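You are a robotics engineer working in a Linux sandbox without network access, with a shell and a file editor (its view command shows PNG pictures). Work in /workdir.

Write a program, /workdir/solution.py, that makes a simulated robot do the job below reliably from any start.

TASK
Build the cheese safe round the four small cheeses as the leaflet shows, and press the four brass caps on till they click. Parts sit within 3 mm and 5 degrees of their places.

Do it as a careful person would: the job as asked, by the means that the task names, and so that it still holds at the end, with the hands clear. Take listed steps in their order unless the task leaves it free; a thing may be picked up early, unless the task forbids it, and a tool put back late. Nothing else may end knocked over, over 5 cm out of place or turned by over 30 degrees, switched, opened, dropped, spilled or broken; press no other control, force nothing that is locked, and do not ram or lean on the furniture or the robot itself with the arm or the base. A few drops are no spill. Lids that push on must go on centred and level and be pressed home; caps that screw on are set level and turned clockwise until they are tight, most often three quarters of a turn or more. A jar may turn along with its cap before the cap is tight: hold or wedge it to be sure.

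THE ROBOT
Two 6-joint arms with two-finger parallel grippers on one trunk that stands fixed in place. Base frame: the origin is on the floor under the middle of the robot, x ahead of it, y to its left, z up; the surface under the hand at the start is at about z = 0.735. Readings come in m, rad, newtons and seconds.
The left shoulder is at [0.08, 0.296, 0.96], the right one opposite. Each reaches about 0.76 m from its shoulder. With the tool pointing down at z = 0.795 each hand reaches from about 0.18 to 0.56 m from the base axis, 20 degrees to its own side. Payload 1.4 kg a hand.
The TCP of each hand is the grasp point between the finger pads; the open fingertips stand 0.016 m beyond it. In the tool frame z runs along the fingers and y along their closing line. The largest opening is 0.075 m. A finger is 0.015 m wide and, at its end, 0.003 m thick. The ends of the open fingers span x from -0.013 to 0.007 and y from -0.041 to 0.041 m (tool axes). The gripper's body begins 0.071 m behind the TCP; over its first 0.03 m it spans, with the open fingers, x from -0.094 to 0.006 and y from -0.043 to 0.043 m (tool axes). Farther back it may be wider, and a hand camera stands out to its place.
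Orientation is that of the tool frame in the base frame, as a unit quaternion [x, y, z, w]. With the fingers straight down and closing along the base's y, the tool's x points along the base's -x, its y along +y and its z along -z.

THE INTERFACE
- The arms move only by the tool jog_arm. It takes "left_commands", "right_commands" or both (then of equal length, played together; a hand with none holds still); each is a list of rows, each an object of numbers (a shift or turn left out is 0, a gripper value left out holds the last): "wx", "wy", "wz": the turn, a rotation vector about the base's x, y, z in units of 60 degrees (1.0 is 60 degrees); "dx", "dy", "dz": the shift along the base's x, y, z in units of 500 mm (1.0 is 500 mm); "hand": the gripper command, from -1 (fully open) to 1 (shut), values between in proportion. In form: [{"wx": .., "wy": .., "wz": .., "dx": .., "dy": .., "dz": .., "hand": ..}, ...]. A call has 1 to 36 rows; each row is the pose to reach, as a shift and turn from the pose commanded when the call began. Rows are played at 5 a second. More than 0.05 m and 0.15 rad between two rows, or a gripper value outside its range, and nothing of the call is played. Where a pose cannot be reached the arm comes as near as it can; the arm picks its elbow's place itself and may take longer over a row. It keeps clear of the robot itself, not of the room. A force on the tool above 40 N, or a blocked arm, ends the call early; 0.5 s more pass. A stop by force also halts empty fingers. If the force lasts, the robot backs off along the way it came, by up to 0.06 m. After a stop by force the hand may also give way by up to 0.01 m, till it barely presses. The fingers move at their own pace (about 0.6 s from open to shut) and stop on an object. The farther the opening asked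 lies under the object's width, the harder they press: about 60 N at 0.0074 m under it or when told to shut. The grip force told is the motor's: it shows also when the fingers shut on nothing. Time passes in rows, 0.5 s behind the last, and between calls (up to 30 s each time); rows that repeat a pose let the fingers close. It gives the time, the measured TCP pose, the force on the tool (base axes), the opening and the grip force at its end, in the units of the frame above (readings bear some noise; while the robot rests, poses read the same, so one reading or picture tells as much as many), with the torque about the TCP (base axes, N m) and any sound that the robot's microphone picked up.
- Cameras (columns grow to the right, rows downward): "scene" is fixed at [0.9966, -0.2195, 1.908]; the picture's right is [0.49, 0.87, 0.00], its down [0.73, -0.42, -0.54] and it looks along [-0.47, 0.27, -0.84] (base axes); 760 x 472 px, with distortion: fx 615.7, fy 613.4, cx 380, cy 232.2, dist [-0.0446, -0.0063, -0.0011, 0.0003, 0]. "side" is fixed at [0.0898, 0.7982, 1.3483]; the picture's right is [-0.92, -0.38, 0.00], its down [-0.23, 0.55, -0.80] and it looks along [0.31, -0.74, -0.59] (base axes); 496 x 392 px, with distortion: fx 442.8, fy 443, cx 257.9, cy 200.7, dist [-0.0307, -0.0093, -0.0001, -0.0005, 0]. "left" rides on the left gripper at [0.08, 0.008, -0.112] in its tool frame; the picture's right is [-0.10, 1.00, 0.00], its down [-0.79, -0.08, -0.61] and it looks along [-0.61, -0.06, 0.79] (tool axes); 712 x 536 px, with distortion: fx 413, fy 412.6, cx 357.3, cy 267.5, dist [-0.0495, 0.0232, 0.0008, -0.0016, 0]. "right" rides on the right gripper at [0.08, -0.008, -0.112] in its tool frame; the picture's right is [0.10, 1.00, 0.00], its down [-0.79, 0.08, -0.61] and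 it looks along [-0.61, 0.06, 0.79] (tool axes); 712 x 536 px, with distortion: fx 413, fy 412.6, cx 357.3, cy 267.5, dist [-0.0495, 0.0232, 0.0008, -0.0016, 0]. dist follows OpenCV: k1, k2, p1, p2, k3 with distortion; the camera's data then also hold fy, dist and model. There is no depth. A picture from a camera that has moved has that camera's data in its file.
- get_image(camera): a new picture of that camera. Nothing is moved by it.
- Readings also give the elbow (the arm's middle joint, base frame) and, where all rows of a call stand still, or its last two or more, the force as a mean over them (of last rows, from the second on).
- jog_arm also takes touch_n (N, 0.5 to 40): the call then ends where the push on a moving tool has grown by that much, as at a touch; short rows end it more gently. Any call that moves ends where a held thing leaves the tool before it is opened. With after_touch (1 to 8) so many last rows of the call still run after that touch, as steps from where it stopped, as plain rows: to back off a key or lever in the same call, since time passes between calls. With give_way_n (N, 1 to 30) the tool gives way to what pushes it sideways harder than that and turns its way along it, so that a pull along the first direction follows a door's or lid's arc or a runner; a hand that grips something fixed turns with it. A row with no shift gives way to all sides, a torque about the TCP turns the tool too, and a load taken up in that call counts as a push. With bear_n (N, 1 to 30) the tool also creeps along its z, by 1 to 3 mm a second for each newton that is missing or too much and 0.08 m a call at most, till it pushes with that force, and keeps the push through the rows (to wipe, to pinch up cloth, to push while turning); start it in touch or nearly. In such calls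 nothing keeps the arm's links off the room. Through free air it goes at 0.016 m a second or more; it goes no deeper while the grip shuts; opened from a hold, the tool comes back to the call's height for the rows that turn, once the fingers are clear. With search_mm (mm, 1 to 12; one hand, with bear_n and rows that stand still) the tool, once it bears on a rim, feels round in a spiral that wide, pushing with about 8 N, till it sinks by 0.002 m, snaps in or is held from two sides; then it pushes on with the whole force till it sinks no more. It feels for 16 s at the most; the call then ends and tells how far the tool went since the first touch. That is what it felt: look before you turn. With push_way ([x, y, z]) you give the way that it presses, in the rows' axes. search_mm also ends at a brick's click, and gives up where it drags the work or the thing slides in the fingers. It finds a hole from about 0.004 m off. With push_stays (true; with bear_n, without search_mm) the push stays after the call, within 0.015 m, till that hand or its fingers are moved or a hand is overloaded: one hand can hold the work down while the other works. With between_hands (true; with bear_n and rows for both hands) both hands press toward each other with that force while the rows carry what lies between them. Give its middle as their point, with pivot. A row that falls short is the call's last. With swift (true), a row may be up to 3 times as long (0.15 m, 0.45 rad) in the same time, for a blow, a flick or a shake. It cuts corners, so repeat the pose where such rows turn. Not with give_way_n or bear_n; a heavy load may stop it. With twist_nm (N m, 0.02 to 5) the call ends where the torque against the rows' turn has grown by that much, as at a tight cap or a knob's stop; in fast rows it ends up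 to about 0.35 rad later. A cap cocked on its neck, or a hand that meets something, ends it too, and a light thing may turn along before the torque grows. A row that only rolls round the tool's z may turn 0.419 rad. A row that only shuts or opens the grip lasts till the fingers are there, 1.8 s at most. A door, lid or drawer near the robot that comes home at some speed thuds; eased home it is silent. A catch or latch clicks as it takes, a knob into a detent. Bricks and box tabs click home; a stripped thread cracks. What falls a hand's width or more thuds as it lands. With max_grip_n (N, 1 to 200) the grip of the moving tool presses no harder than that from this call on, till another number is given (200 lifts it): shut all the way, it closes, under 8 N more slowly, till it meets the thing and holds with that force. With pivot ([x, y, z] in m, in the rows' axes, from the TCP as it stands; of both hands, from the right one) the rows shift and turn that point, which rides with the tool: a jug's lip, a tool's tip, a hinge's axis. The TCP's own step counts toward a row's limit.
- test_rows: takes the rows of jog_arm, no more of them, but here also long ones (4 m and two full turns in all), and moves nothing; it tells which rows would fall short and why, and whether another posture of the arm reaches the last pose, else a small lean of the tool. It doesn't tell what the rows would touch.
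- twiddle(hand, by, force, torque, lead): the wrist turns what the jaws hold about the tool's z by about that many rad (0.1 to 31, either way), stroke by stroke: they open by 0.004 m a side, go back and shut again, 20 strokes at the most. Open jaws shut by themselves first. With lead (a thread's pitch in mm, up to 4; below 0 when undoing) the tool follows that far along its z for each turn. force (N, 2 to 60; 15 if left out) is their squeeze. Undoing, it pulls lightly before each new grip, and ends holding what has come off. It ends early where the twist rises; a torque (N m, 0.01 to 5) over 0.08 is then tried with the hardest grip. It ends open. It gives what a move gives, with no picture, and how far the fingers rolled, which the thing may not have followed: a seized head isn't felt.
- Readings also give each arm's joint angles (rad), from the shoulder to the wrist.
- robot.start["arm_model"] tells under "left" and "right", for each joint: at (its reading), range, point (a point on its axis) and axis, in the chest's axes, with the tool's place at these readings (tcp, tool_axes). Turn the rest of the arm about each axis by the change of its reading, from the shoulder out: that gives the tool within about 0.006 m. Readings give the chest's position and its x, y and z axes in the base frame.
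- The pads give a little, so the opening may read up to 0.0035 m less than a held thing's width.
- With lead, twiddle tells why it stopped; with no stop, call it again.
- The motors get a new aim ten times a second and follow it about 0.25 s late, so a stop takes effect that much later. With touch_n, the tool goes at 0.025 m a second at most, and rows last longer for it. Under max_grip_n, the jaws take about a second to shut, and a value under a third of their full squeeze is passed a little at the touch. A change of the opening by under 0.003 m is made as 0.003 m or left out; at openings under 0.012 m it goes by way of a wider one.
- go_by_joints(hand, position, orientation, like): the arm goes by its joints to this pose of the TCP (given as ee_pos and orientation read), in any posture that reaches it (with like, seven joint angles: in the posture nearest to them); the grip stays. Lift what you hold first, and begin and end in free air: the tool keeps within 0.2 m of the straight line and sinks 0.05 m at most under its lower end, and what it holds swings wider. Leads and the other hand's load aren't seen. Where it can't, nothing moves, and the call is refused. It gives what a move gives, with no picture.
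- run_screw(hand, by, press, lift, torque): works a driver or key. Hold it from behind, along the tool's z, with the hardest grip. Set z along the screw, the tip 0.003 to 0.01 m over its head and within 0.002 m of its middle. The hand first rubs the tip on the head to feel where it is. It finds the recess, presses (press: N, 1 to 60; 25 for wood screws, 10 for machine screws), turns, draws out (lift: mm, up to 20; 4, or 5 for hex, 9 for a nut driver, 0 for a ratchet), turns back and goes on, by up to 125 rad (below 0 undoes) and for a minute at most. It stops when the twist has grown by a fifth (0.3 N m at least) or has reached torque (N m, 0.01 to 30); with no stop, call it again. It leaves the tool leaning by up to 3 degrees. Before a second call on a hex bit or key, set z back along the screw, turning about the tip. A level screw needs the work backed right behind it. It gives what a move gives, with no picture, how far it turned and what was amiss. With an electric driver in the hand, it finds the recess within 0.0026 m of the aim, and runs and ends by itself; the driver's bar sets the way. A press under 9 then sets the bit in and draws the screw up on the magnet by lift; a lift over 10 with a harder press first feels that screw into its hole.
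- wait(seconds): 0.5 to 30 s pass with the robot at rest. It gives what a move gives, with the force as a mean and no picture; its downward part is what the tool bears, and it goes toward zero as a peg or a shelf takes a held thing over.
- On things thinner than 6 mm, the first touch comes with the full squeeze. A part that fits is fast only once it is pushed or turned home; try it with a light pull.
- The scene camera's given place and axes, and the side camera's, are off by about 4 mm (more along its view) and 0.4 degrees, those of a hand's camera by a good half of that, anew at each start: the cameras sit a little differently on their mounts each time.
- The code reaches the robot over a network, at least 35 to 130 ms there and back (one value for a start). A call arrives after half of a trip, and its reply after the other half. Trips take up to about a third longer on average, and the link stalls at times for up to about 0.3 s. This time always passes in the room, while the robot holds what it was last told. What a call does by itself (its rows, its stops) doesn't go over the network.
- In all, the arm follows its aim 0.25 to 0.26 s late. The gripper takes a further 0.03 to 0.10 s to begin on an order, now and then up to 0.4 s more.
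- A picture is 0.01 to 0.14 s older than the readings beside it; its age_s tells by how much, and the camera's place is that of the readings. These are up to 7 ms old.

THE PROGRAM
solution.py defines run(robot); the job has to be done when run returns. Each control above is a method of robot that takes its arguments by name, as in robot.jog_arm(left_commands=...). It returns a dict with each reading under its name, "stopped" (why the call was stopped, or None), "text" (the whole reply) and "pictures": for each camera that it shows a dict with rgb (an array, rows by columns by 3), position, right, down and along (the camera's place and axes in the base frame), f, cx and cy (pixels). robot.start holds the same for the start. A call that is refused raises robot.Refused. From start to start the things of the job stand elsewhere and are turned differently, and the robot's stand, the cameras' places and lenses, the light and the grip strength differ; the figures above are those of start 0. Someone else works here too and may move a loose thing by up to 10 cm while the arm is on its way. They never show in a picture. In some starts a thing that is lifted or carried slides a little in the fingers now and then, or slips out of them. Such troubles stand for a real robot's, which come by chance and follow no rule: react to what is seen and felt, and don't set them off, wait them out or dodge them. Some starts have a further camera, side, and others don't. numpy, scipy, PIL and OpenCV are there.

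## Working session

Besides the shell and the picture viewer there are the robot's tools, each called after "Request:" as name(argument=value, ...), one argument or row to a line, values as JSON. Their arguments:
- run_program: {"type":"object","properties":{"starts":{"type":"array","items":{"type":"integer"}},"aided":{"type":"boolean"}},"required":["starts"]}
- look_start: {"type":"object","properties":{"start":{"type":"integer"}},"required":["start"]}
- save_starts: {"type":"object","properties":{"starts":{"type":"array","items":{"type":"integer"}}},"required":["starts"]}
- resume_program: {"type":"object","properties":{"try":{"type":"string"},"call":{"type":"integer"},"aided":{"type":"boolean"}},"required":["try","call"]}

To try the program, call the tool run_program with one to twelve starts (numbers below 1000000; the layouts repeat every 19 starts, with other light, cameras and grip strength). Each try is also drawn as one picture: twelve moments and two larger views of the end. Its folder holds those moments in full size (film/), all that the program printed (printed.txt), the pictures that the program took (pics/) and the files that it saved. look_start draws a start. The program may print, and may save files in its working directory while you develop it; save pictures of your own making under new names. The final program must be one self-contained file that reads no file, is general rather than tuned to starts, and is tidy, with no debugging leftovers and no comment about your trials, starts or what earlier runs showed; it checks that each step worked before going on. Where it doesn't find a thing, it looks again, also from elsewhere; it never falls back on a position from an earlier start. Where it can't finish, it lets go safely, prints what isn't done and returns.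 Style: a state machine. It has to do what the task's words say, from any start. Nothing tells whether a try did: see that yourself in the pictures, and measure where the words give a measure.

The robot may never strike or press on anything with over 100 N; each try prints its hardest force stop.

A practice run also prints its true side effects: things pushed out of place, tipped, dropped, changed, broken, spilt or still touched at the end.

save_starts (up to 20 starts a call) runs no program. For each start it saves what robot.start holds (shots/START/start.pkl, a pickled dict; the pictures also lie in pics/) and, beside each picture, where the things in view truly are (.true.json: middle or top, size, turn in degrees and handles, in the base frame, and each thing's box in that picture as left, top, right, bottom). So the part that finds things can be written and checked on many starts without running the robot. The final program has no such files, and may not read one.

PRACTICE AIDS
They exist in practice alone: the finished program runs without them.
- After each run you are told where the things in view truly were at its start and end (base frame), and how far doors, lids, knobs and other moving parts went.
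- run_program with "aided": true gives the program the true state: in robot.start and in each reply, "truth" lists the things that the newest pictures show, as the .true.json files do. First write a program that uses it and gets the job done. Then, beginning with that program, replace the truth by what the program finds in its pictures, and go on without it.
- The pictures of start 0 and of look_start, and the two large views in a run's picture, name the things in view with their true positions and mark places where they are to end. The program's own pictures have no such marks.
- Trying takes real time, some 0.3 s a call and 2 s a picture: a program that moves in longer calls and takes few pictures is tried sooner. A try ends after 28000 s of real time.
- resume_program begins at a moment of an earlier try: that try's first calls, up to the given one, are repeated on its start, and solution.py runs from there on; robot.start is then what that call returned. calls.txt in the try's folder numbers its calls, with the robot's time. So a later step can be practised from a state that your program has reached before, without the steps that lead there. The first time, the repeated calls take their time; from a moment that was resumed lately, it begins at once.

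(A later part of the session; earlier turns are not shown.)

```bash
cd /workdir; cat src/40_fit.py src/45_seek.py src/25_parts.py
```

```text
# ---------------------------------------------------------------- fitting a shape to a picture

class Outline:
    """Edge samples of a shape at a pose T in the camera's axes, as they fall in the picture."""

    def __init__(self, picture, edges, T):
        self.edges, self.cue = edges, edges[:, CUE].astype(int)
        P = apply(T, edges[:, AT])
        self.uv = picture.project(P)
        along = unit(picture.project(P + 1e-4 * edges[:, ALONG] @ T[:3, :3].T) - self.uv)
        normal = np.c_[-along[:, 1], along[:, 0]]
        inward = picture.project(P + 1e-4 * edges[:, INWARD] @ T[:3, :3].T) - self.uv
        self.normal = normal * np.where((normal * inward).sum(1) < 0, -1, 1)[:, None]
        n = self.normal * picture.focal / P[:, 2:]
        pull = np.c_[n, -(n * P[:, :2]).sum(1) / P[:, 2]] @ T[:3, :3]
        self.slope = np.c_[pull, np.cross(edges[:, AT], pull)]      # pixels along the normal per change of pose

    def weigh(self, root):
        """For a doubt of root times its transpose: how each sample moves with it, and how much each should count.
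        The few samples that alone fix some direction count for more."""
        slope = self.slope @ root
        say = (slope @ np.linalg.inv(slope.T @ slope + np.eye(6) * len(slope) * 0.05) * slope).sum(1) + 1e-9
        return slope, 0.4 / len(say) + 0.6 * say / say.sum()


def search_pose(picture, edges, T, root, rng):
    """Coarse to fine random search for the pose, among those that the doubt allows, whose edges show best."""
    edges = edges[::max(1, len(edges) // 130)]
    outline = Outline(picture, edges, T)
    slope, weight = outline.weigh(root)
    gram = slope.T @ (slope * weight[:, None])
    reach = np.sqrt(np.trace(gram))
    if reach < 1.2:
        return T
    levels = [w for w in (12, 8, 5, 3, 2, 1.5) if w <= max(1.5, 0.6 * reach)]
    z = np.vstack([np.zeros((1, 6)), rng.normal(size=(int(np.clip(120 * reach, 300, 1800)), 6)) * 1.25])
    for width in levels + [1.5]:
        d = z @ root.T
        R = T[:3, :3] @ Rotation.from_rotvec(d[:, 3:]).as_matrix()
        P = edges[:, AT] @ R.transpose(0, 2, 1) + apply(T, d[:, :3])[:, None]
        uv = picture.project(P.astype(np.float32))
        step = contrast(picture.cues(width / 2 if width > 2 else 0), outline.cue,
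                        uv + outline.normal * width, uv - outline.normal * width)
        step[np.any((uv < 1) | (uv > picture.size - 2), -1)] = 0.15
        order = np.argsort(0.006 * (z ** 2).sum(1) - step @ weight)
        best = z[order[:24]]
        jitter = np.linalg.cholesky(np.linalg.inv(gram * (3.0 / width) ** 2 + np.eye(6) * 3))
        z = np.vstack([best, np.repeat(best, 18, 0) + rng.normal(size=(24 * 18, 6)) @ jitter.T])
    return T @ step_pose(root @ best[0])


def find_edges(picture, outline, reach):
    """For each sample: the distance to the likeliest edge along its normal, and how clear that edge is."""
    s = np.arange(-np.ceil(reach) - 2, np.ceil(reach) + 2.1, 0.5)
    path = outline.uv + s[:, None, None] * outline.normal
    beside = np.c_[-outline.normal[:, 1], outline.normal[:, 0]]
    colour = sum(pick(picture.rgb, path + beside * k) for k in (-1.0, 0.0, 1.0)) / 3
    change = np.linalg.norm(colour[3:] + colour[2:-1] - colour[1:-2] - colour[:-3], axis=2) / 2
    middle, s = (path[1:-2] + path[2:-1]) / 2, (s[1:-2] + s[2:-1]) / 2
    clear = contrast(picture.cues(0), outline.cue, middle + 1.5 * outline.normal, middle - 1.5 * outline.normal)
    clear = np.maximum(clear, np.minimum(change / 25, 0.7 * (outline.cue == ANY) + 0.45 * (outline.cue >= GLOSSY)))
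    peak = np.zeros(change.shape, bool)
    peak[1:-1] = (change[1:-1] >= change[2:]) & (change[1:-1] > change[:-2]) & (change[1:-1] > 3)
    merit = peak * clear * np.sqrt(np.minimum(change, 30)) * np.exp(-(s[:, None] / reach) ** 2)
    k, i = np.clip(merit.argmax(0), 1, len(s) - 2), np.arange(len(outline.uv))
    a, b, c = change[k - 1, i], change[k, i], change[k + 1, i]
    offset = s[k] + 0.5 * np.clip(0.5 * (a - c) / np.minimum(a - 2 * b + c, -1e-6), -1, 1)
    return offset, np.where(merit[k, i] > 0, np.clip((clear[k, i] - 0.1) / 0.5, 0, 1), 0)


class Fit:
    """What a picture tells of a pose: information and evidence about its change from the expected one."""

    def __init__(self, picture, visible, expected, cov, rng, rough=0.25 * MM):
        self.T, self.share, self.count, self.surprise = expected, 0.0, 0, 0.0
        edges = visible(expected)
        if len(edges) < 8:
            return
        root = np.linalg.cholesky(cov + np.eye(6) * 1e-14)
        T = search_pose(picture, edges, expected, root, rng)
        prior, glare = np.linalg.inv(cov + np.eye(6) * 1e-14), 0.0
        blur = np.hypot(1, rough * picture.focal[0] / np.percentile(apply(T, edges[:, AT])[:, 2], 25))
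        for turn, reach in enumerate(np.array([2, 1, 0.5, 0]) + 1.5 * blur):
            if turn < 2:
                edges = visible(T)
                if len(edges) < 8:
                    return
            outline = Outline(picture, edges, T)
            offset, clear = find_edges(picture, outline, reach)
            now = pose_step(inv(expected) @ T)
            wanted = offset + outline.slope @ now
            for _ in range(4):
                weight = clear / (1 + ((wanted - outline.slope @ now - glare) / (0.4 * reach)) ** 2) ** 2
                weight /= (0.35 * blur) ** 2 * (3 + weight.sum() / 25)       # neighbouring samples share their errors
                common = weight / (weight.sum() + (0.3 * blur) ** -2)        # all edges may show a little too far out or in
                pull = (outline.slope - common @ outline.slope) * weight[:, None]
                self.information, self.evidence = pull.T @ outline.slope, pull.T @ wanted
                now = np.linalg.solve(prior + self.information, self.evidence)
                glare = common @ (wanted - outline.slope @ now)
            T = expected @ step_pose(now)
        miss = np.abs(wanted - outline.slope @ now - glare)
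        found = (clear > 0.3) & (miss < blur)
        note_fit(self, edges, found)
        self.T, self.count, self.share = T, len(edges), found @ outline.weigh(root)[1]
        self.surprise, self.misfit = now @ prior @ now, np.where(found, miss / blur, 1).mean()



# ---------------------------------------------------------------- seeking a thing anywhere on the table

PALE, MINT, GOLD, WALNUT, STRIPED, OAK = range(6)
TABLE_TOP = np.array([(0.205, -0.56), (0.88, 0.56)])
LYING = {"cap": pose(ry(np.pi / 2), (-0.011, 0, 0.009)), "cheese": pose(ry(np.pi / 2), (-0.013, 0, 0.0205))}


def spots(xs, ys, zs):
    return np.array(list(itertools.product(*map(np.atleast_1d, (xs, ys, zs)))), float)


def fence(half_x, half_y, z):
    """Spots round a rectangle."""
    share = np.array([-0.7, 0, 0.7])
    return np.vstack([spots((-half_x, half_x), share * half_y, z), spots(share * half_x, (-half_y, half_y), z)])


def hoop(radius, z):
    return circle(radius, z, ANY, count=8)[:, AT] / MM


def hollowness(picture, T):
    """For a cap at T in the camera's axes, open end forward: 1 if a hole shows in an evenly lit rim, -1 if none does."""
    rings = [picture.project(apply(T, P * MM))[None] for P in (np.vstack([hoop(2, 0), hoop(4.5, 0)]), hoop(7, 0))]
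    hole, rim = (np.log(pick(picture.rgb, uv)[..., 1] + 12) for uv in rings)
    facing = np.clip(unit(T[:3, 3]) @ T[:3, 2] / 0.3 - 0.7, 0, 1)
    return facing * np.clip(2 * np.log(np.abs(hole - rim.mean()).mean() / (1.2 * rim.std() + 0.07) + 0.01), -1, 1)


def clutter(picture, eye, spot):
    """Nought if the table round a spot is plain; more if its colours change, as in a pattern on the floor."""
    rings = np.array([circle(r, 0, ANY, count=24)[:, AT] for r in (18, 23, 28, 34)]) + (*spot[:2], TABLE)
    colours = np.stack([pick(picture.cues(0)[cue], picture.project(apply(inv(eye), rings))) for cue in (GREEN, BRASS)])
    return 8 * max(0.0, np.percentile(np.linalg.norm(colours - np.roll(colours, 1, -1), axis=0), 40) - 0.08)


def unexplained(picture, eye, bodies):
    """A map of the pixels that none of some bodies covers; each is a pose and its solids."""
    mask = np.pad(np.zeros(picture.size[::-1] - 2, np.uint8), 1, constant_values=1)
    for T, solids in bodies:
        for solid in solids:
            P = apply(inv(eye) @ T, solid.corners)
            if P[:, 2].min() > 0.02 and np.abs(picture.project(P)).max() < 1e4:
                cv2.fillConvexPoly(mask, cv2.convexHull(picture.project(P).astype(np.int32)), 1)
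    return 1 - cv2.dilate(mask, np.ones((3, 3))).astype(np.float32)


class Clue:
    """One way for a thing to lie on the table, and the colours that it shows then.
    Marks are (spots in mm, tint, weight): with a negative weight the tint should end before those spots."""

    def __init__(self, shape, step, yaws, marks, rest=np.eye(4), loose=(0.7, 0.2), least=0.3, worth=0.0, rare=False):
        self.shape, self.step, self.rest, self.loose = shape, step * MM, rest, loose
        self.rare = rare                            # a thing lies this way only after a fall
        self.least, self.worth = least, worth       # the score that a seed needs, and the merit that a find needs
        self.yaws = np.array(yaws) * DEG
        self.marks = [(P * MM, tint, weight) for P, tint, weight in marks]

    def doubt(self, T, sideways, yaw):
        """The covariance of a pose that lies this way, give or take mm and degrees on the table."""
        A = adjoint(inv(T) @ pose(None, apply(T, self.shape.middle)))
        return A @ spread(np.array([sideways, sideways, self.loose[0]]), np.array([self.loose[1], self.loose[1], yaw])) @ A.T

    def seeds(self, picture, eye, free):
        """The likeliest poses, each with its score."""
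        xs, ys = (np.arange(a, b, self.step) for a, b in TABLE_TOP.T)
        grid = spots(xs, ys, TABLE)
        seen = apply(inv(eye), grid).astype(np.float32)
        shown = picture.shows(seen, -30)
        if not shown.any():
            return []
        grid, seen = grid[shown], seen[shown]
        scores = np.zeros((len(self.yaws), len(grid)))
        for P, tint, weight in self.marks:
            image = np.where(free > 0, picture.tints[tint], np.float32(0.3))
            for score, yaw in zip(scores, self.yaws):
                uv = picture.project((P @ rz(yaw).T @ eye[:3, :3]).astype(np.float32)[:, None] + seen)
                parts = np.array_split(uv, 1 + len(grid) // 30000, 1)
                score += weight * np.hstack([pick(image, part) for part in parts]).mean(0)
        best, found = scores.max(0), []
        while len(found) < 24 and best.max() > self.least:
            k = best.argmax()
            found.append((best[k], pose(rz(self.yaws[scores[:, k].argmax()]), grid[k]) @ self.rest))
            best[np.linalg.norm(grid - grid[k], axis=1) < max(3.5 * self.step, 0.015)] = 0
        return found


class Fallen(Clue):
    """A post or a panel that has fallen, and may lie or lean in any way. It is sought as a few rods, in several views at once.
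    A rod is its two ends, the way that it faces, its width, the cue in which it stands out (below zero, sinks in) and a weight.
    A view is a picture, the camera's pose and the pixels that nothing else accounts for."""

    def __init__(self, shape, rest, turns, tint, rods):
        super().__init__(shape, 4, (), (), rest, (3, 3))
        self.turns = turns          # about its middle: what the rods don't tell apart
        self.rods = [(np.linspace(a, b, 6) * MM, np.array(facing), width * MM, *rest) for a, b, facing, width, *rest in rods]
        self.tint, self.anchors = tint, np.vstack([rod[0] for rod in self.rods])
        self.waist, self.corners = pose(None, shape.middle), box(*np.c_[shape.low, shape.high] / MM).corners

    def turned(self, T, R, way=(0, 0, 0)):
        return T @ self.waist @ pose(R, way) @ inv(self.waist)

    def laid(self, view, spot, count, rng):
        """Random poses low over the table near a spot, each with a point of a rod on a pixel of its tint."""
        picture, eye, free = view
        uv = np.argwhere(free * picture.tints[self.tint] > 0.5)[:, ::-1]
        if not len(uv):
            return np.zeros((0, 4, 4))
        rays = (picture.rays(uv) @ eye[:3, :3].T)[rng.integers(len(uv), size=count)]
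        R = Rotation.from_quat(rng.normal(size=(count, 4)))
        anchors = R.apply(self.anchors[rng.integers(len(self.anchors), size=count)])
        heights = TABLE + rng.exponential(0.02, count) + anchors[:, 2] - (R.as_matrix()[:, 2] @ self.corners.T).min(1)
        P = eye[:3, 3] + rays * ((heights - eye[2, 3]) / np.minimum(rays[:, 2], -0.01))[:, None]
        return pose(R.as_matrix(), P - anchors)[np.linalg.norm((P - spot)[:, :2], axis=1) < 0.25]

    def score(self, view, T, blur):
        picture, eye, free = view
        score, tint, T = np.zeros(len(T)), picture.tints[self.tint], (inv(eye) @ T).astype(np.float32)
        for P, facing, width, cue, weight in self.rods:
            P = apply(T, P.astype(np.float32))
            side = np.cross(unit(P[:, -1] - P[:, 0]), unit(P[:, 2]))
            frontal = np.clip(-3 * (T[:, :3, :3] @ facing * unit(P[:, 2])).sum(1) - 0.6, 0, 1) if facing.any() else 1
            worth, image = np.linalg.norm(side, axis=1) * frontal, picture.cues(blur)[abs(cue)]
            left, middle, right = (picture.project(P + k * width * unit(side)[:, None]) for k in (-1, 0, 1))
            a, b = (np.clip(np.sign(cue) * (pick(image, middle) - pick(image, uv)), -1, 1) for uv in (left, right))
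            own = pick(tint, middle) if cue > 0 else pick(tint, left) * pick(tint, right)
            score += weight * worth * ((own * (np.minimum(a, b) + 0.25 * (a + b) + 0.1) - 0.25) * pick(free, middle)).mean(1)
        return score

    def guesses(self, views, spot, obstacles, rng):
        """Breeds the best of many random poses. Gives a few that differ."""
        T = np.vstack([self.laid(view, spot, 300000 // len(views), rng) for view in views])
        for size in (3, 3, 2, 2, 1.5, 1, 1, 0.6, 0.4, 0) if len(T) else ():
            parts = np.array_split(T, 1 + len(T) // 9000)
            score = np.hstack([sum(self.score(view, part, 2 if size > 1 else 0) for view in views) for part in parts])
            T, score = T[np.argsort(-score)[:2000]], -np.sort(-score)[:2000]
            balls = placed(T, self.shape.balls[::4])
            score += 20 * np.minimum(np.minimum(clearance(balls, obstacles, 0), balls[..., 2].min(1) - TABLE) + 0.005, 0)
            middles, best = (T @ self.waist)[:, :3, 3], []
            while len(best) < 40 * size + 3 and score.max() > -np.inf:
                best.append(score.argmax())
                parallel = T[:, :3, 2] @ T[best[-1], :3, 2] > 0.98
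                score[parallel & (np.linalg.norm(middles - middles[best[-1]], axis=1) < 0.008)] = -np.inf
            T = np.repeat(T[best], 80 if size else 1, 0)
            d = rng.normal(size=(len(T), 6)) * size * rng.uniform(0, 2, (len(T), 6)) * (np.arange(len(T)) % 80 > 0)[:, None]
            T = self.turned(T, Rotation.from_rotvec(d[:, 3:] * 2 * DEG).as_matrix(), d[:, :3] * 1.5 * MM)
        return T


def all_clues():
    card = np.vstack([spots(149 * t, (-180, -60, 60, 180), 5 + 257 * t) for t in (0.1, 0.5, 0.9)])
    beside_card = np.vstack([spots(149 * t, (-240, 240), 5 + 257 * t) for t in (0.1, 0.5, 0.9)])
    pins, rails, square = (-78, -26, 26, 78), (-75, -25, 25, 75), range(0, 90, 10)
    return {
        "leaflet": [Clue(SHAPES["leaflet"], 14, range(-36, 37, 6), [
            (card, PALE, 0.6), (spots((15, 170), (-190, 0, 190), 3), PALE, 0.4), (beside_card, PALE, -0.3),
            (fence(118, 235, 0) + (95, 0, 0), PALE, -0.5)], least=0.25, worth=1.0)],
        "base": [Clue(SHAPES["base"], 9, square, [
            (fence(76, 76, 28), PALE, 0.6), (spots((-40, 0, 40), (-40, 0, 40), 21), PALE, 0.4),
            (fence(112, 112, 14), PALE, -0.8)])],
        "roof": [Clue(SHAPES["roof"], 9, square, [
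            (fence(74, 74, PLATE), MINT, 0.6), (fence(38, 38, 23), MINT, 0.4), (fence(102, 102, 5), MINT, -0.8)])],
        "holder": [Clue(row_shape("holder"), 6, range(-30, 31, 6), [
            (spots(rails, (-52, -20, 20, 52), 109), MINT, 0.6), (spots(rails, (-53, 53), (50, 85)), MINT, 0.4),
            (spots(rails, (-75, 75), 112), MINT, -0.35), (spots((-97, 97), (-40, 0, 40), 112), MINT, -0.35)], least=0.2)],
        "stand": [Clue(row_shape("stand"), 6, range(48, 133, 7), [
            (spots(pins, 0, (136, 142, 148)), GOLD, 0.5), (spots(pins, 0, (50, 80, 110)), GOLD, 0.2),
            (fence(99, 21, 14), WALNUT, 0.5), (spots((-104, -52, 0, 52, 104), 0, 146), GOLD, -0.3),
            (fence(122, 44, 4), WALNUT, -0.4)], least=0.15)],
        "rack": [Clue(SHAPES["rack"], 7, square, [
            (spots((-42, -20, 20, 42), (-42, -20, 20, 42), 9), STRIPED, 1), (fence(72, 72, 5), STRIPED, -1)], least=0.2)],
        "cheese": [Clue(SHAPES["cheese"], 5, [0], [(hoop(11, 24), PALE, 1), (hoop(36, 17), PALE, -0.8)],
                        shift(0, 0, 0.005), (4, 10), 0.45),
                   Clue(SHAPES["cheese"], 5, [0], [(hoop(9, 24), PALE, 1), (hoop(36, 20), PALE, -0.8)],
                        LYING["cheese"], (2, 4), 0.45, rare=True)],
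        "cap": [Clue(SHAPES["bare cap"], 3, [0], [(hoop(5.5, 9), GOLD, 1), (hoop(22, 9), GOLD, -1)], rest, (1, 2), 0.45, 0.75)
                for rest in (LYING["cap"], np.eye(4))]}


CLUES = all_clues()
FALLEN = {"post": Fallen(SHAPES["whole post"], pose(ry(np.pi / 2), (0, 0, 0.011)),
                         [rz(roll * DEG) @ rx(flip) for roll in (-15, 0, 15) for flip in (0, np.pi)], OAK,
                         [((0, 0, 129), (0, 0, 144), (0, 0, 0), 8, BRASS, 0.3)]
                         + [(9 * out + 22 * UP, 9 * out + 118 * UP, out, 6.5, -LIGHT, 1) for out in about_z(4)[:, :3, 0]]),
          "panel": Fallen(SHAPES["panel"], np.eye(4), [np.eye(3)], MINT,
                          [((54 * s, 0, 19), (54 * s, 0, 90), (0, 0, 0), 13, GREEN, 0.3) for s in (1, -1)]
                          + [((-38, 0, z), (38, 0, z), (0, 0, 0), 13, GREEN, 0.3) for z in (6.5, 102.5)])}


# ---------------------------------------------------------------- the kit
# Sizes are in mm. Each part's origin is the middle of its foot, with z up as it stands in the safe.

SOCKET, RING, RECESS, BASE_TOP, SHOULDER, POST_TOP, DECK, PLATE = 70, 30, 7, 28, 15, 125, 9, 11


def carried(E, T):
    """Edge samples moved by a pose."""
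    return np.c_[apply(T, E[:, AT]), (E[:, 3:CUE].reshape(-1, 3) @ T[:3, :3].T).reshape(-1, 9), E[:, CUE]]


def all_round(edges, turns=(0, 1, 2, 3)):
    """Edge samples repeated at quarter turns about z."""
    return [carried(np.vstack(edges), pose(rz(k * np.pi / 2))) for k in turns]


def base_shape():
    slab = Solid(np.array([(*(c * r), z) for c in CORNERS for r, z in ((88, 0), (90, 2.6), (90, 27.8), (89.8, BASE_TOP))]) * MM)
    sockets = [oblong(6.35, 6.35, BASE_TOP, WHITE, at=SOCKET * c, hole=True, pitch=2.5) for c in CORNERS]
    brim = line((90, -90, 27), (90, 90, 27), -UP, (1, 0, 0), DARK, 12)
    return Shape([box(90, 90, (0, BASE_TOP - RECESS))]
                 + [box(90, (56.5 * s, 90 * s), (0, BASE_TOP)) for s in (1, -1)]
                 + [box((56.5 * s, 90 * s), 90, (0, BASE_TOP)) for s in (1, -1)],
                 [oblong(56.5, 56.5, BASE_TOP, LIGHT, hole=True, pitch=7)] + sockets + all_round([brim]), [(slab, WHITE)])


def rack_shape():
    middles = np.arange(-5, 6) * 10.4
    slats = np.vstack([line((-55, y, DECK), (55, y, DECK), (0, -1, 0), UP, LIGHT if y < 55 else ANY, 9) for y in middles + 3.5])
    slats = slats[np.abs(np.linalg.norm(np.abs(slats[:, :2]) / MM - RING, axis=1) - 23) > 5]
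    ends = [line((55.6, y - 3, DECK), (55.6, y + 3, DECK), (-1, 0, 0), UP, ANY)[:1] for y in middles]
    out = circle(1 / MM, 0, BRASS, count=20)[:, AT]
    rings = [samples((out * r + (RING, RING, z)) * MM, np.cross(UP, out), out * (22.9 - r) + UP * (11.5 - z), out * side, BRASS)
             for r, z, side in ((23.8, DECK, 1), (22, 14, 1), (22, DECK, -1), (23.8, 14, -1))]
    peg = drum((7, DECK), (7, 46), (4.5, 49), sides=16)
    return Shape([box(55.5, 55.5, (0, DECK)), peg], all_round([slats] + ends, (0, 2)) + all_round(rings))


def cheese_shape(cue):
    body = drum((18.3, 0), (20.5, 8), (20.5, 18), (18.3, 26), sides=20)
    return Shape([body], [circle(18.2, 26, ANY), circle(18.2, 0, ANY, facing=-UP)], [(body, cue)], rough=0.7)


def post_shape(whole):
    out, edges = (1, 0, 0), [line((11, 11, SHOULDER), (11, 11, POST_TOP), (-1, -1, 0), (0, 0, 0), ANY, 8)]
    for s in (1, -1):
        edges += [line((11, 3.2 * s, SHOULDER), (11, 3.2 * s, POST_TOP), (0, s, 0), out, LIGHT, 8),
                  line((11, 3.2 * s, POST_TOP), (11, 11 * s, POST_TOP), (-1, 0, 0), UP, ANY),
                  line((11, 3.2 * s, POST_TOP), (6, 3.2 * s, POST_TOP), (0, s, 0), UP, ANY),
                  line((11, 3.2 * s, SHOULDER), (11, 11 * s, SHOULDER), UP, out, ANY, 2.5)]
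    pin, foot = drum((3.9, POST_TOP), (3.9, 145.6), (1.8, 148), sides=16), box(6, 6, (0, SHOULDER))
    return Shape([box(11, 11, (SHOULDER, POST_TOP)), foot, pin], all_round(edges), [(pin, BRASS)] + [(foot, ANY)] * whole)


def panel_shape():
    half, tip, top, edges = 58.25, 63.5, 109, []
    pane = np.array([(46.3, 6, 13.5), (46.3, 6, 96), (-46.3, 6, 96), (-46.3, 6, 13.5)])
    for s in (1, -1):
        face, end, back = np.array([0, s, 0]), np.array([1, 0, 0]), (0, -s, 0)
        edges += [line((0, 6 * s, top), (half, 6 * s, top), back, UP, GREEN, 7),
                  line((half, 6 * s, top), (half, 2 * s, top), -end, UP, GREEN),
                  line((0, 6 * s, 0), (half, 6 * s, 0), UP, face, GREEN, 7)]
        for x, y in ((half, 6 * s), (tip, 2.55 * s)):
            edges += [line((x, y, 5), (x, y, top - 5), *sides, GREEN, 11) for sides in ((back, end), (-end, face))]
    edges += [line(a, b, np.cross((0, 1, 0), b - a), (0, 1, 0), GREEN, 9) for a, b in zip(pane, np.roll(pane, -1, 0))]
    bars = [box(half, 6, (0, 13)), box(half, 6, (96, top))]
    bars += [box((a * s, b * s), thick, (0, top)) for s in (1, -1) for a, b, thick in ((46.3, half, 6), (half, tip, 2.55))]
    return Shape(bars + [box(half, 0.2, (0, top))], all_round(edges, (0, 2)), painted=bars)


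def roof_shape():
    hip = Solid(np.array([(*(c * r), z) for c in CORNERS for r, z in ((56, PLATE), (45.1, 23))]) * MM)
    knob = drum((10, 31), (13, 35), (13, 44), (11.5, 47), (6, 49), sides=20)
    holes = [circle(5.1, PLATE, LIGHT, at=SOCKET * c, hole=True, count=12) for c in CORNERS]
    ridges = [line((r, -r, z), (r, r, z), inward, facing, ANY, 16) for r, z, inward, facing in
              ((86, PLATE, -UP, (1, 0, 0)), (56, PLATE, UP, unit((1, 0, 0.2))), (45.1, 23, (-1, 0, 0), unit((1, 0, 0.2))))]
    plate = box(86, 86, (0, PLATE))
    return Shape([plate, hip, drum((8, 23), (8, 31)), knob], all_round(ridges) + holes, [(plate, GLOSSY), (knob, ANY)])


def cap_shape(hole):
    body = drum((9, 0), (9, 15.4), (6.2, 20), (1, 24), sides=20)
    return Shape([body], [circle(4.9, 0, ANY, hole=True, count=10, facing=-0.3 * UP)] * hole, [(body, SHINY)])


def leaflet_shape():
    """The card leans back from its lower edge, which runs along y."""
    corners = np.array([(0, 210, 5), (0, -210, 5), (149, -210, 262), (149, 210, 262)])
    card = Solid(np.vstack([corners, corners + (3, 0, -2)]) * MM)
    foot = box((0, 190), 210, (0, 3))
    struts = Solid(np.vstack([card.corners, foot.corners]) * (1, 0.5, 1))
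    edges = [line(corners[k], corners[(k + 1) % 4], corners.mean(0) - corners[k], (0, 0, 0), ANY, 14) for k in (1, 2, 3)]
    return Shape([card, foot, struts], edges + [oblong(95, 210, 3, WHITE, at=(95, 0), pitch=10)], rough=1.5)


def slab_shape(half_x, half_y, height):
    body = box(half_x, half_y, (0, height))
    return Shape([body], [], [(body, DARK)])


SHAPES = {"base": base_shape(), "roof": roof_shape(), "panel": panel_shape(), "rack": rack_shape(), "leaflet": leaflet_shape(),
          "post": post_shape(False), "whole post": post_shape(True), "cap": cap_shape(True), "bare cap": cap_shape(False),
          "cheese": cheese_shape(WHITE), "shaded cheese": cheese_shape(ANY),
          "stand": slab_shape(104, 25, 21), "holder": slab_shape(96, 75, 18)}
ROWS = {"stand": ("post", [shift(k * 0.052, 0, 0.006) for k in (-1.5, -0.5, 0.5, 1.5)]),
        "holder": ("panel", [pose(rz(np.pi / 2), (k * 0.05, 0, 0.0045)) for k in (-1.5, -0.5, 0.5, 1.5)])}


def joined(shape, parts):
    """One shape from a shape and the (pose, shape) parts that stand in it."""
    def moving(T, solid):
        return Solid(apply(T, solid.corners))

    parts = [(np.eye(4), shape), *parts]
    return Shape([moving(T, s) for T, part in parts for s in part.solids], [carried(part.edges, T) for T, part in parts],
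                 [(moving(T, s), cue) for T, part in parts for s, cue in part.rims],
                 painted=[moving(T, s) for T, part in parts for s in part.painted])


def row_shape(kind):
    """A stand or holder with its four parts in it."""
    return joined(SHAPES[kind], [(T, SHAPES[ROWS[kind][0]]) for T in ROWS[kind][1]])
```

```bash
cd /workdir; cat src/30_camera.py; cat dev/rig.py; cat dev/batch.py; cat dev/ps.py; cat dev/t_rep.py
```

```text
# ---------------------------------------------------------------- pictures

class Picture:
    """One picture with its lens, and the cue maps in which the parts' edges are sought."""

    def __init__(self, camera, data):
        self.camera = camera
        self.rgb = np.asarray(data["rgb"], np.float32)
        self.focal = np.array([data["f"], data.get("fy", data["f"])])
        self.centre = np.array([data["cx"], data["cy"]]) - 0.5
        self.dist = np.asarray(data.get("dist", np.zeros(5)), float)
        self.size = np.array(self.rgb.shape[1::-1])
        u, _, v = np.linalg.svd(np.array([data["right"], data["down"], data["along"]]).T)
        self.given = pose(u @ v, data["position"])
        self.maps = {}

    def project(self, P):
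        xy = P[..., :2] / np.maximum(P[..., 2:], 1e-3)
        x, y = xy[..., 0], xy[..., 1]
        k1, k2, p1, p2 = self.dist[:4]
        r = np.minimum(x * x + y * y, 1.6)
        gain = 1 + r * (k1 + k2 * r)
        bent = np.stack([x * gain + 2 * p1 * x * y + p2 * (r + 2 * x * x),
                         y * gain + 2 * p2 * x * y + p1 * (r + 2 * y * y)], -1)
        return bent * self.focal + self.centre

    def rays(self, uv):
        K = np.array([[self.focal[0], 0, self.centre[0]], [0, self.focal[1], self.centre[1]], [0, 0, 1]])
        xy = cv2.undistortPoints(np.asarray(uv, float).reshape(-1, 1, 2), K, self.dist).reshape(-1, 2)
        return np.c_[xy, np.ones(len(xy))]

    def shows(self, P, border=4):
        uv = self.project(P)
        return (P[..., 2] > 0.02) & np.all((uv > border) & (uv < self.size - 1 - border), -1)

    def cues(self, blur):
        """Maps in which a part stands out by about one from what is round it."""
        if blur not in self.maps:
            if blur == 0:
                r, g, b = cv2.split(np.log(cv2.GaussianBlur(self.rgb, (0, 0), 0.7) + 12))
                light, green, brass = (r + g + b) / 3, (g - r) / 0.3, (0.3 * r + 0.7 * g - b) / 0.35
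                self.maps[0] = np.stack([b / 0.45, green, light / 0.25, brass, -light / 0.5, light / 0.2, green, brass])
            else:
                self.maps[blur] = np.stack([cv2.GaussianBlur(m, (0, 0), blur) for m in self.cues(0)])
        return self.maps[blur]

    def tints(self):
        """Maps, from 0 to 1, of how well each pixel has the kit's colours."""
        def above(x, width):
            return np.clip(0.5 + x / width, 0, 1)

        def blurred(image, width):
            return cv2.GaussianBlur(image, (0, 0), width)

        r, g, b = cv2.split(np.log(blurred(self.rgb, 0.7) + 12))
        red, yellow, light = r - g, g - b, (r + g + b) / 3
        grain = blurred(np.abs(light - blurred(light, 2)), 2.5)
        neutral = above(0.17 - red, 0.1) * above(red + 0.1, 0.08) * above(0.33 - yellow, 0.14)
        return np.stack([neutral * above(light - 4.85, 0.5),
                         above(-0.1 - red, 0.1) * above(yellow + 0.03, 0.1),
                         above(yellow - 0.72, 0.3) * above(0.58 - red, 0.2),
                         above(4.4 - light, 0.5) * above(red - 0.15, 0.2),
                         above(grain - 0.06, 0.08) * blurred(above(yellow - 0.25, 0.2) * above(0.35 - red, 0.1), 2),
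                         above(yellow - 0.48, 0.3) * above(red - 0.03, 0.1)])


def pick(image, uv):
    uv = uv.astype(np.float32)
    return cv2.remap(image, uv[..., 0], uv[..., 1], cv2.INTER_LINEAR, borderMode=cv2.BORDER_REPLICATE)


def contrast(maps, cue, inside, outside):
    """How well the cue maps step down from the inside points to the outside ones; edges run along axis 1."""
    step = np.zeros(inside.shape[:2], np.float32)
    for c in np.unique(cue):
        own = cue == c
        d = pick(maps[c], inside[:, own]) - pick(maps[c], outside[:, own])
        if c == SHINY:
            d = np.maximum(d, 0.6 * (pick(maps[LIGHT], inside[:, own]) - pick(maps[LIGHT], outside[:, own])))
        step[:, own] = np.abs(d) * 0.7 if c == ANY else d
    return np.clip(step, -0.4, 1)

# development rig: loads the sources, adds logging, state files and truth helpers
exec(open('/workdir/dev/load.py').read()); exec(open('/workdir/dev/truth.py').read())
import copy
U=np.array([1e3]*3+[1/DEG]*3)
np.set_printoptions(precision=2,suppress=True,linewidth=220)
_log=open('log.txt','w') if '/runs/' in os.getcwd() or not os.getcwd().endswith('workdir') else sys.stdout
CALLS=[0]
def log(*a): print('[%d]'%CALLS[0],*a,file=_log,flush=True)
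class Counted:
    def __init__(s,r,n=0): s.r=r; s.start=r.start; s.Refused=r.Refused; CALLS[0]=n; s.last=r.start
    def __getattr__(s,k):
        f=getattr(s.r,k)
        def g(**kw):
            out=f(**kw); CALLS[0]+=1; s.last=out; return out
        return g
def add_thing(cell,k,T,cov):
    th=next(t for t in cell.things if t.kind==k and not t.known); th.reset(T,cov); th.known=th.sure=True; cell.chart(); return th
def seed_from_truth(cell):
    for t in cell.robot.start['truth']:
        k,T=true_pose(t)
        if k:
            tilt=0.05 if k in('base','roof','rack') else 1.0 if t['tilt']==0 else 12
            A=adjoint(shift(0,0,.013*(k=='cheese')))
            add_thing(cell,k,T,A@spread(np.array([.5,.5,.3]),np.array([tilt,tilt,.01 if k in('cheese','cap') else .5]))@A.T)
ALLSHAPES=[SHAPES[k] for k in ('base','roof','panel','rack','post','cheese','shaded cheese','cap','leaflet','stand','holder')]+[c.shape for v in CLUES.values() for c in v]+[SHAPES['whole post']]
def state_of(cell):
    nodes=cell.belief.nodes; S=[]
    for n in nodes:
        d={k:(('node',nodes.index(v)) if any(v is m for m in nodes) else v) for k,v in n.__dict__.items() if k not in('belief','cell','shape','reply','members','whole','views')}
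        if hasattr(n,'members'): d['members']=[nodes.index(m) for m in n.members]
        if hasattr(n,'shape'): d['shape']=ALLSHAPES.index(n.shape)
        S.append((type(n).__name__,d))
    return dict(cov=cell.belief.cov,nodes=S,cameras={k:nodes.index(v) for k,v in cell.cameras.items()},things=[nodes.index(t) for t in cell.things],call=CALLS[0],more={k:v for k,v in cell.__dict__.items() if k in('dropped','unseen','last_loss','snaps','ground')})
def cell_from(st,robot=None):
    cell=Cell.__new__(Cell); cell.robot=robot; cell.belief=B=Belief(); cell.rng=np.random.default_rng(0); B.cov=st['cov'].copy()
    B.nodes=[globals()[c].__new__(globals()[c]) for c,d in st['nodes']]
    for n,(c,d) in zip(B.nodes,st['nodes']):
        n.belief=B
        for k,v in d.items(): setattr(n,k,B.nodes[v[1]] if isinstance(v,tuple) and len(v)==2 and isinstance(v[0],str) and v[0]=='node' else v.copy() if isinstance(v,np.ndarray) else v)
        if c=='Arm': n.cell=cell
        if c=='Thing': n.handy=d.get('handy',False); n.shape=ALLSHAPES[n.shape]
    for n in B.nodes:
        if isinstance(n,Thing): n.glances=getattr(n,'glances',0); n.fallen=getattr(n,'fallen',False); n.views=[]; n.astray=getattr(n,'astray',False); M=[B.nodes[i] for i in getattr(n,'members',[])]; n.members=[]; n.whole=None; M and n.carry(M)
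        if isinstance(n,Arm) and not hasattr(n,'sent'): n.sent=n.aim
    cell.last_loss=PATCHES.mean(0); cell.snaps=0; cell.dropped=[]; cell.watched=[]; cell.ground=0.16+3*np.maximum(CHART[...,0]-.6,0)
    cell.arms={n.side:n for n in B.nodes if isinstance(n,Arm)}; cell.left,cell.right=cell.arms['left'],cell.arms['right']
    cell.cameras={k:B.nodes[i] for k,i in st['cameras'].items()}; cell.things=[B.nodes[i] for i in st['things']]
    cell.__dict__.update(copy.deepcopy(st['more'])); cell.imagined=[]; cell.chart(); lenses(cell)
    return cell
def save(cell,name,**extra): pickle.dump(dict(state_of(cell),extra=extra),open(name,'wb'))
def name_of(cell,t): return '%s%d'%(t.kind,[u for u in cell.things if u.kind==t.kind].index(t))
_snap,_match,_study=Cell.shoot,Cell.match,Cell.study
FITS=[]
def snap(cell,cam):
    reply=cell.call('get_image',camera=cam); data=reply['pictures'][cam]; cell.pic=Picture(cam,data); cell.truth=reply.get('truth')
    if _log is not sys.stdout: save(cell,'s%04d.pkl'%CALLS[0],cam=cam,truth=cell.truth,data={k:(cv2.imencode('.png',v)[1] if k=='rgb' else v) for k,v in data.items()})
    return cell.pic
def match(cell,pic,t,more=()):
    f=_match(cell,pic,t,more); FITS.append((t,f,pose_step(inv(cell.belief.relative(cell.cameras[pic.camera],t)[0])@f.T)*U)); return f
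def study(cell,pic,*wanted):
    FITS.clear(); t0=time.process_time(); seen=_study(cell,pic,*wanted); cam=pic.camera
    log('look',cam,'%.1fs'%(time.process_time()-t0),' | '.join('%s%s n%d s%.2f x%.0f d%.1f,%.1f,%.1f r%.1f'%('' if seen.get(t) else '!',name_of(cell,t),f.count,f.share,f.surprise,*d[:3],np.linalg.norm(d[3:])) for t,f,d in FITS))
    im=cv2.resize(pic.rgb.astype(np.uint8),None,fx=1.5,fy=1.5,interpolation=cv2.INTER_CUBIC)
    for t,f in {t:f for t,f,d in FITS}.items(): drawfit(pic,f,im,1.5)
    cell.overlay=im
    if _log is not sys.stdout: cv2.imwrite('l%04d.jpg'%CALLS[0],im[:,:,::-1])
    return seen
Cell.shoot=Cell.snap=snap; Cell.match,Cell.study=match,study
def replay(path):
    st=pickle.load(open(path,'rb')); cell=cell_from(st); d=dict(st['extra']['data']); d['rgb']=cv2.imdecode(d['rgb'],1)
    class R:
        def get_image(s,camera): return {'pictures':{camera:d}}
    cell.robot=R(); return cell,st['extra']['cam']
def resume(robot,path):
    st=pickle.load(open(glob.glob('/workdir/runs/'+path)[0],'rb')); return cell_from(st,Counted(robot,st['call'])),st['extra']
note=log
def lenses(cell):
    st=pickle.load(open('/workdir/shots/0/start.pkl','rb')); cell.lenses={k:Picture(k,v) for k,v in st['pictures'].items()}
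def save_builder(b,state):
    cell=b.cell; ix=lambda t: None if t is None else cell.things.index(t); P=sum(b.steps,[]) if b.steps else []
    d={k:v for k,v in b.__dict__.items() if k not in('cell','steps','move','arm','thing','how','glances','resume')}
    H=lambda h:[k for k in HANDLING if HANDLING[k] is h][0]
    m=None if not b.move else {k:(v.side if k=='arm' else ix(v) if k=='thing' else H(v) if k=='how' else (P.index(v) if v in P else ('slot',ix(v.carrier.thing),v.local) if isinstance(v,Slot) else v and v.poses) if k=='place' else v) for k,v in b.move.__dict__.items()}
    save(cell,'b%04d.pkl'%CALLS[0],state=state.__name__,placed=[ix(p.thing) for p in P],done=[p.done for p in P],presses=[p.presses for p in P],resume=b.resume.__name__,now=(b.arm and b.arm.side,ix(b.thing),b.how and H(b.how)),move=m,rest=d)
def load_builder(robot,path):
    cell,ex=resume(robot,path); b=Builder(cell); b.__dict__.update(ex['rest']); b.steps=places(cell.known('base')[0]) if ex['placed'] else []; P=sum(b.steps or [],[])
    for p,i in zip(P,ex['placed']): p.thing=None if i is None else cell.things[i]
    for p,d in zip(P,ex.get('done',[])): p.done=d
    for p,d in zip(P,ex.get('presses',[])): p.presses=d
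    if 'done' not in ex:
        for p in P:
            if p.thing: p.fill(p.thing,min(p.seats(),key=lambda T:apart(T,p.thing.T)[1]))
    b.resume=getattr(b,ex.get('resume','choose'))
    if ex['move']:
        b.move=m=Move.__new__(Move); m.__dict__.update(ex['move']); m.arm=b.arm=cell.arms[m.arm]; m.thing=b.thing=cell.things[m.thing]
        m.place=P[m.place] if isinstance(m.place,int) else None if m.place is None else Slot(cell.things[m.place[1]],m.place[2]) if isinstance(m.place,tuple) else Station(m.place); m.how=b.how=HANDLING[m.how]
    if ex.get('now') and ex['now'][0]: b.arm,b.thing,b.how=cell.arms[ex['now'][0]],cell.things[ex['now'][1]],HANDLING[ex['now'][2]]
    return b,getattr(b,ex['state'])
def describe(b):
    m=b.move; a=["move",b.thing.kind,b.arm.side,round(m.cost,1),b.thing.T[:3,3],type(m.place).__name__,"tilt",round(lean(b.thing.T@m.grip@pose(DOWN))/DEG)]
    return a+([round(lean(b.seat()@m.hold@pose(DOWN))/DEG),b.seat()[:3,3],m.grip[:3,3]/MM,m.short] if m.place else ['STROKE',m.way*1e3,'bank',np.arcsin((b.thing.T@m.grip)[2,1])/DEG])
def true_error(b):
    "error of the estimated part against its carrier, in the seat's axes (aided runs)"
    tr=getattr(b.cell,'truth',None); t=b.thing; base=b.cell.known('base')[0]
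    if not tr: return ''
    B=[u for u in tr if 'base' in u['name']]; M=[u for u in tr if t.kind in u['name']]
    if not B or not M: return ''
    Bt=true_pose(B[0])[1]; Bt=min(Bt@about_z(4),key=lambda T:apart(T,base.T)[1]); E=Bt@inv(base.T)@t.T; u=min(M,key=lambda u:np.linalg.norm(u['centre']-E[:3,3]))
    d=(apply(E,(0,0,u['size'][2]/2))-u['centre'])@(Bt@inv(base.T)@b.seat())[:3,:3]/MM
    if np.linalg.norm(d)>40: return ''
    return 'ERR %.1f %.1f %.1f yaw %.1f tilt %.1f/%.1f'%(*d,wrap(heading(E[:3,0])-u['yaw']*DEG,np.pi/2)/DEG*(t.kind not in('cheese','cap')),lean(E)/DEG,u['tilt'])
def drive(b,state,stop=lambda b,s:False,most=8,steps=MOST_STEPS):
    for _ in range(steps):
        save_builder(b,state); log('==',state.__name__)
        if stop(b,state): return
        try: state=state()
        except Trouble as e:
            log('TROUBLE',e); print('T',CALLS[0],str(e)[:60]); b.mishaps+=1; b.retries+=1; state=b.recover
        b.weary=b.mishaps>=most
        if state is None or b.weary and not (b.arm and b.arm.held) or b.mishaps>most+8: break
    log('== end'); b.finish()
def compare(cell,n):
    D=layout(n%19); out=[]; B=cell.known('base')
    for k,c in KIT.items():
        K=cell.known(k)
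        if len(K)<c: out.append('MISS %s x%d'%(k,c-len(K)))
        out+=['UNSURE '+k for t in K if not t.sure]
        for T in D.get(k,[]):
            if not K: continue
            m=SHAPES[k].middle; t=min(K,key=lambda t:np.linalg.norm(apply(t.T,m)-apply(T,m))); d=apply(t.T,m)-apply(T,m)
            if B: d-=(B[0].T[:3,3]-D['base'][0][:3,3])*[1,1,0]
            e=np.linalg.norm(d)*1000
            a=np.degrees(np.arccos(np.clip(t.T[:3,2]@T[:3,2],-1,1))) if k=='cap' else abs(lean(t.T)/DEG-[u['tilt'] for u in things_of(n%19) if 'cheese' in u['name'] and np.linalg.norm(u['centre']-apply(T,m))<.005][0]) if k=='cheese' else abs(wrap(heading(t.T[:3,0])-heading(T[:3,0]),np.pi if k in('rack','panel') else np.pi/2))/DEG
            if e>5 or a>(8 if k in('cap','cheese') else 2): out.append('%s e%.0f a%.0f'%(k,e,a))
    return out
def which(cell):
    B=cell.known('base')[0].T[:2,3]; R=cell.known('roof')[0].T[:2,3]
    return min(range(19),key=lambda n:np.linalg.norm(layout(n)['base'][0][:2,3]-B)+np.linalg.norm(layout(n)['roof'][0][:2,3]-R))
_call=Cell.call
def spy(cell,control,**kw):
    r=_call(cell,control,**kw); cell.last_truth=r.get('truth')
    if r.get('heard'): log('HEARD',r['heard'])
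    return r
Cell.call=spy
exec(open('/workdir/dev/rig.py').read())
def run(robot):
    t0=time.process_time(); cell=Cell(Counted(robot)); b=Builder(cell); drive(b,b.begin,most=9); print(CALLS[0],'calls',round(time.process_time()-t0),'s cpu')
import sys,glob,cv2,numpy as np
# ps.py RUN cols n n n : raw pictures of a run
d=glob.glob('/workdir/runs/%s*'%sys.argv[1])[0]; c=int(sys.argv[2]); w=min(712,1780//c); tiles=[]
for n in sys.argv[3:]:
    f=glob.glob(d+'/pics/%03d_*.png'%int(n))[0]
    t=cv2.resize(cv2.imread(f)[:400],(w,w*400//712),interpolation=cv2.INTER_AREA); cv2.putText(t,f.split('/')[-1][:-4],(5,20),0,.6,(0,255,255),2); tiles.append(t)
while len(tiles)%c: tiles.append(tiles[0]*0)
cv2.imwrite('/workdir/v/a.png',np.vstack([np.hstack(tiles[i:i+c]) for i in range(0,len(tiles),c)]))
exec(open('/workdir/dev/rig.py').read())
class R: start=None; Refused=Exception
b,state=load_builder(R(),'054_start918273/b0357.pkl'); cell=b.cell
const={}
for n in (377,378):
    c,cam=replay('runs/054_start918273/s%04d.pkl'%n); p=Picture(cam,c.robot.get_image(cam)['pictures'][cam]); a=c.arms[cam]; const[cam]=inv(a.reported(a.q))@p.given; cell.lenses[cam]=p
def pic(n):
    f=glob.glob('runs/053_start918273/pics/%03d_*.png'%n)[0]; d=json.load(open(f[:-4]+'.json')); d['rgb']=cv2.imread(f)[:,:,::-1]; return Picture(f.split('_')[-1][:-4],d)
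def go(n,opening=None):
    p=pic(n); a=cell.arms[p.camera]; a.advance(a.joints_for_reported(p.given@inv(const[p.camera])))
    if opening: a.opening=opening
    CALLS[0]=n; return p
def keep(n): cv2.imwrite('/tmp/o%d.jpg'%n,cell.overlay[:,:,::-1])
P=sorted(cell.known('panel'),key=lambda t:t.T[0,3]); arm=cell.right
for n,t in ((380,P[0]),(382,P[0]),(385,P[0]),(389,P[1]),(391,P[1])):
    cell.study(go(n,0.032),t); keep(n); print('   panel at',t.T[:3,3]*1e3,'tool in panel',(inv(t.T)@arm.T)[:3,3]*1e3)
```

```bash
cd /workdir; cat runs/053_start918273/printed.txt | head -80; python3 dev/ps.py 053_start310556 3 854 855 858 859 864 866
```

```text
mishap: stopped in row 36 (left hand): the held thing left the tool; the commanded pose is now the measured one
mishap: the cheese sits askew
mishap: missed the cheese
mishap: stopped in row 5 (left hand): the held thing left the tool; the commanded pose is now the measured one
mishap: the panel rests on a post
mishap: the panel did not go down
mishap: the panel rests on a post
mishap: the panel did not go down
mishap: the panel did not go down
mishap: the panel did not go down
mishap: the panel rests on a post
mishap: the panel rests on a post
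mishap: the panel is caught on something
mishap: the panel rests on a post
mishap: the panel did not go down
mishap: the panel did not go down
mishap: the panel rests on a post
mishap: the panel rests on a post
mishap: the panel sits askew
mishap: the panel rests on a post
mishap: the panel rests on a post
mishap: the panel rests on a post
mishap: the panel rests on a post
mishap: the panel sits askew
mishap: the panel sits askew
Not done: 4 x panel, 1 x roof, 4 x cap
```

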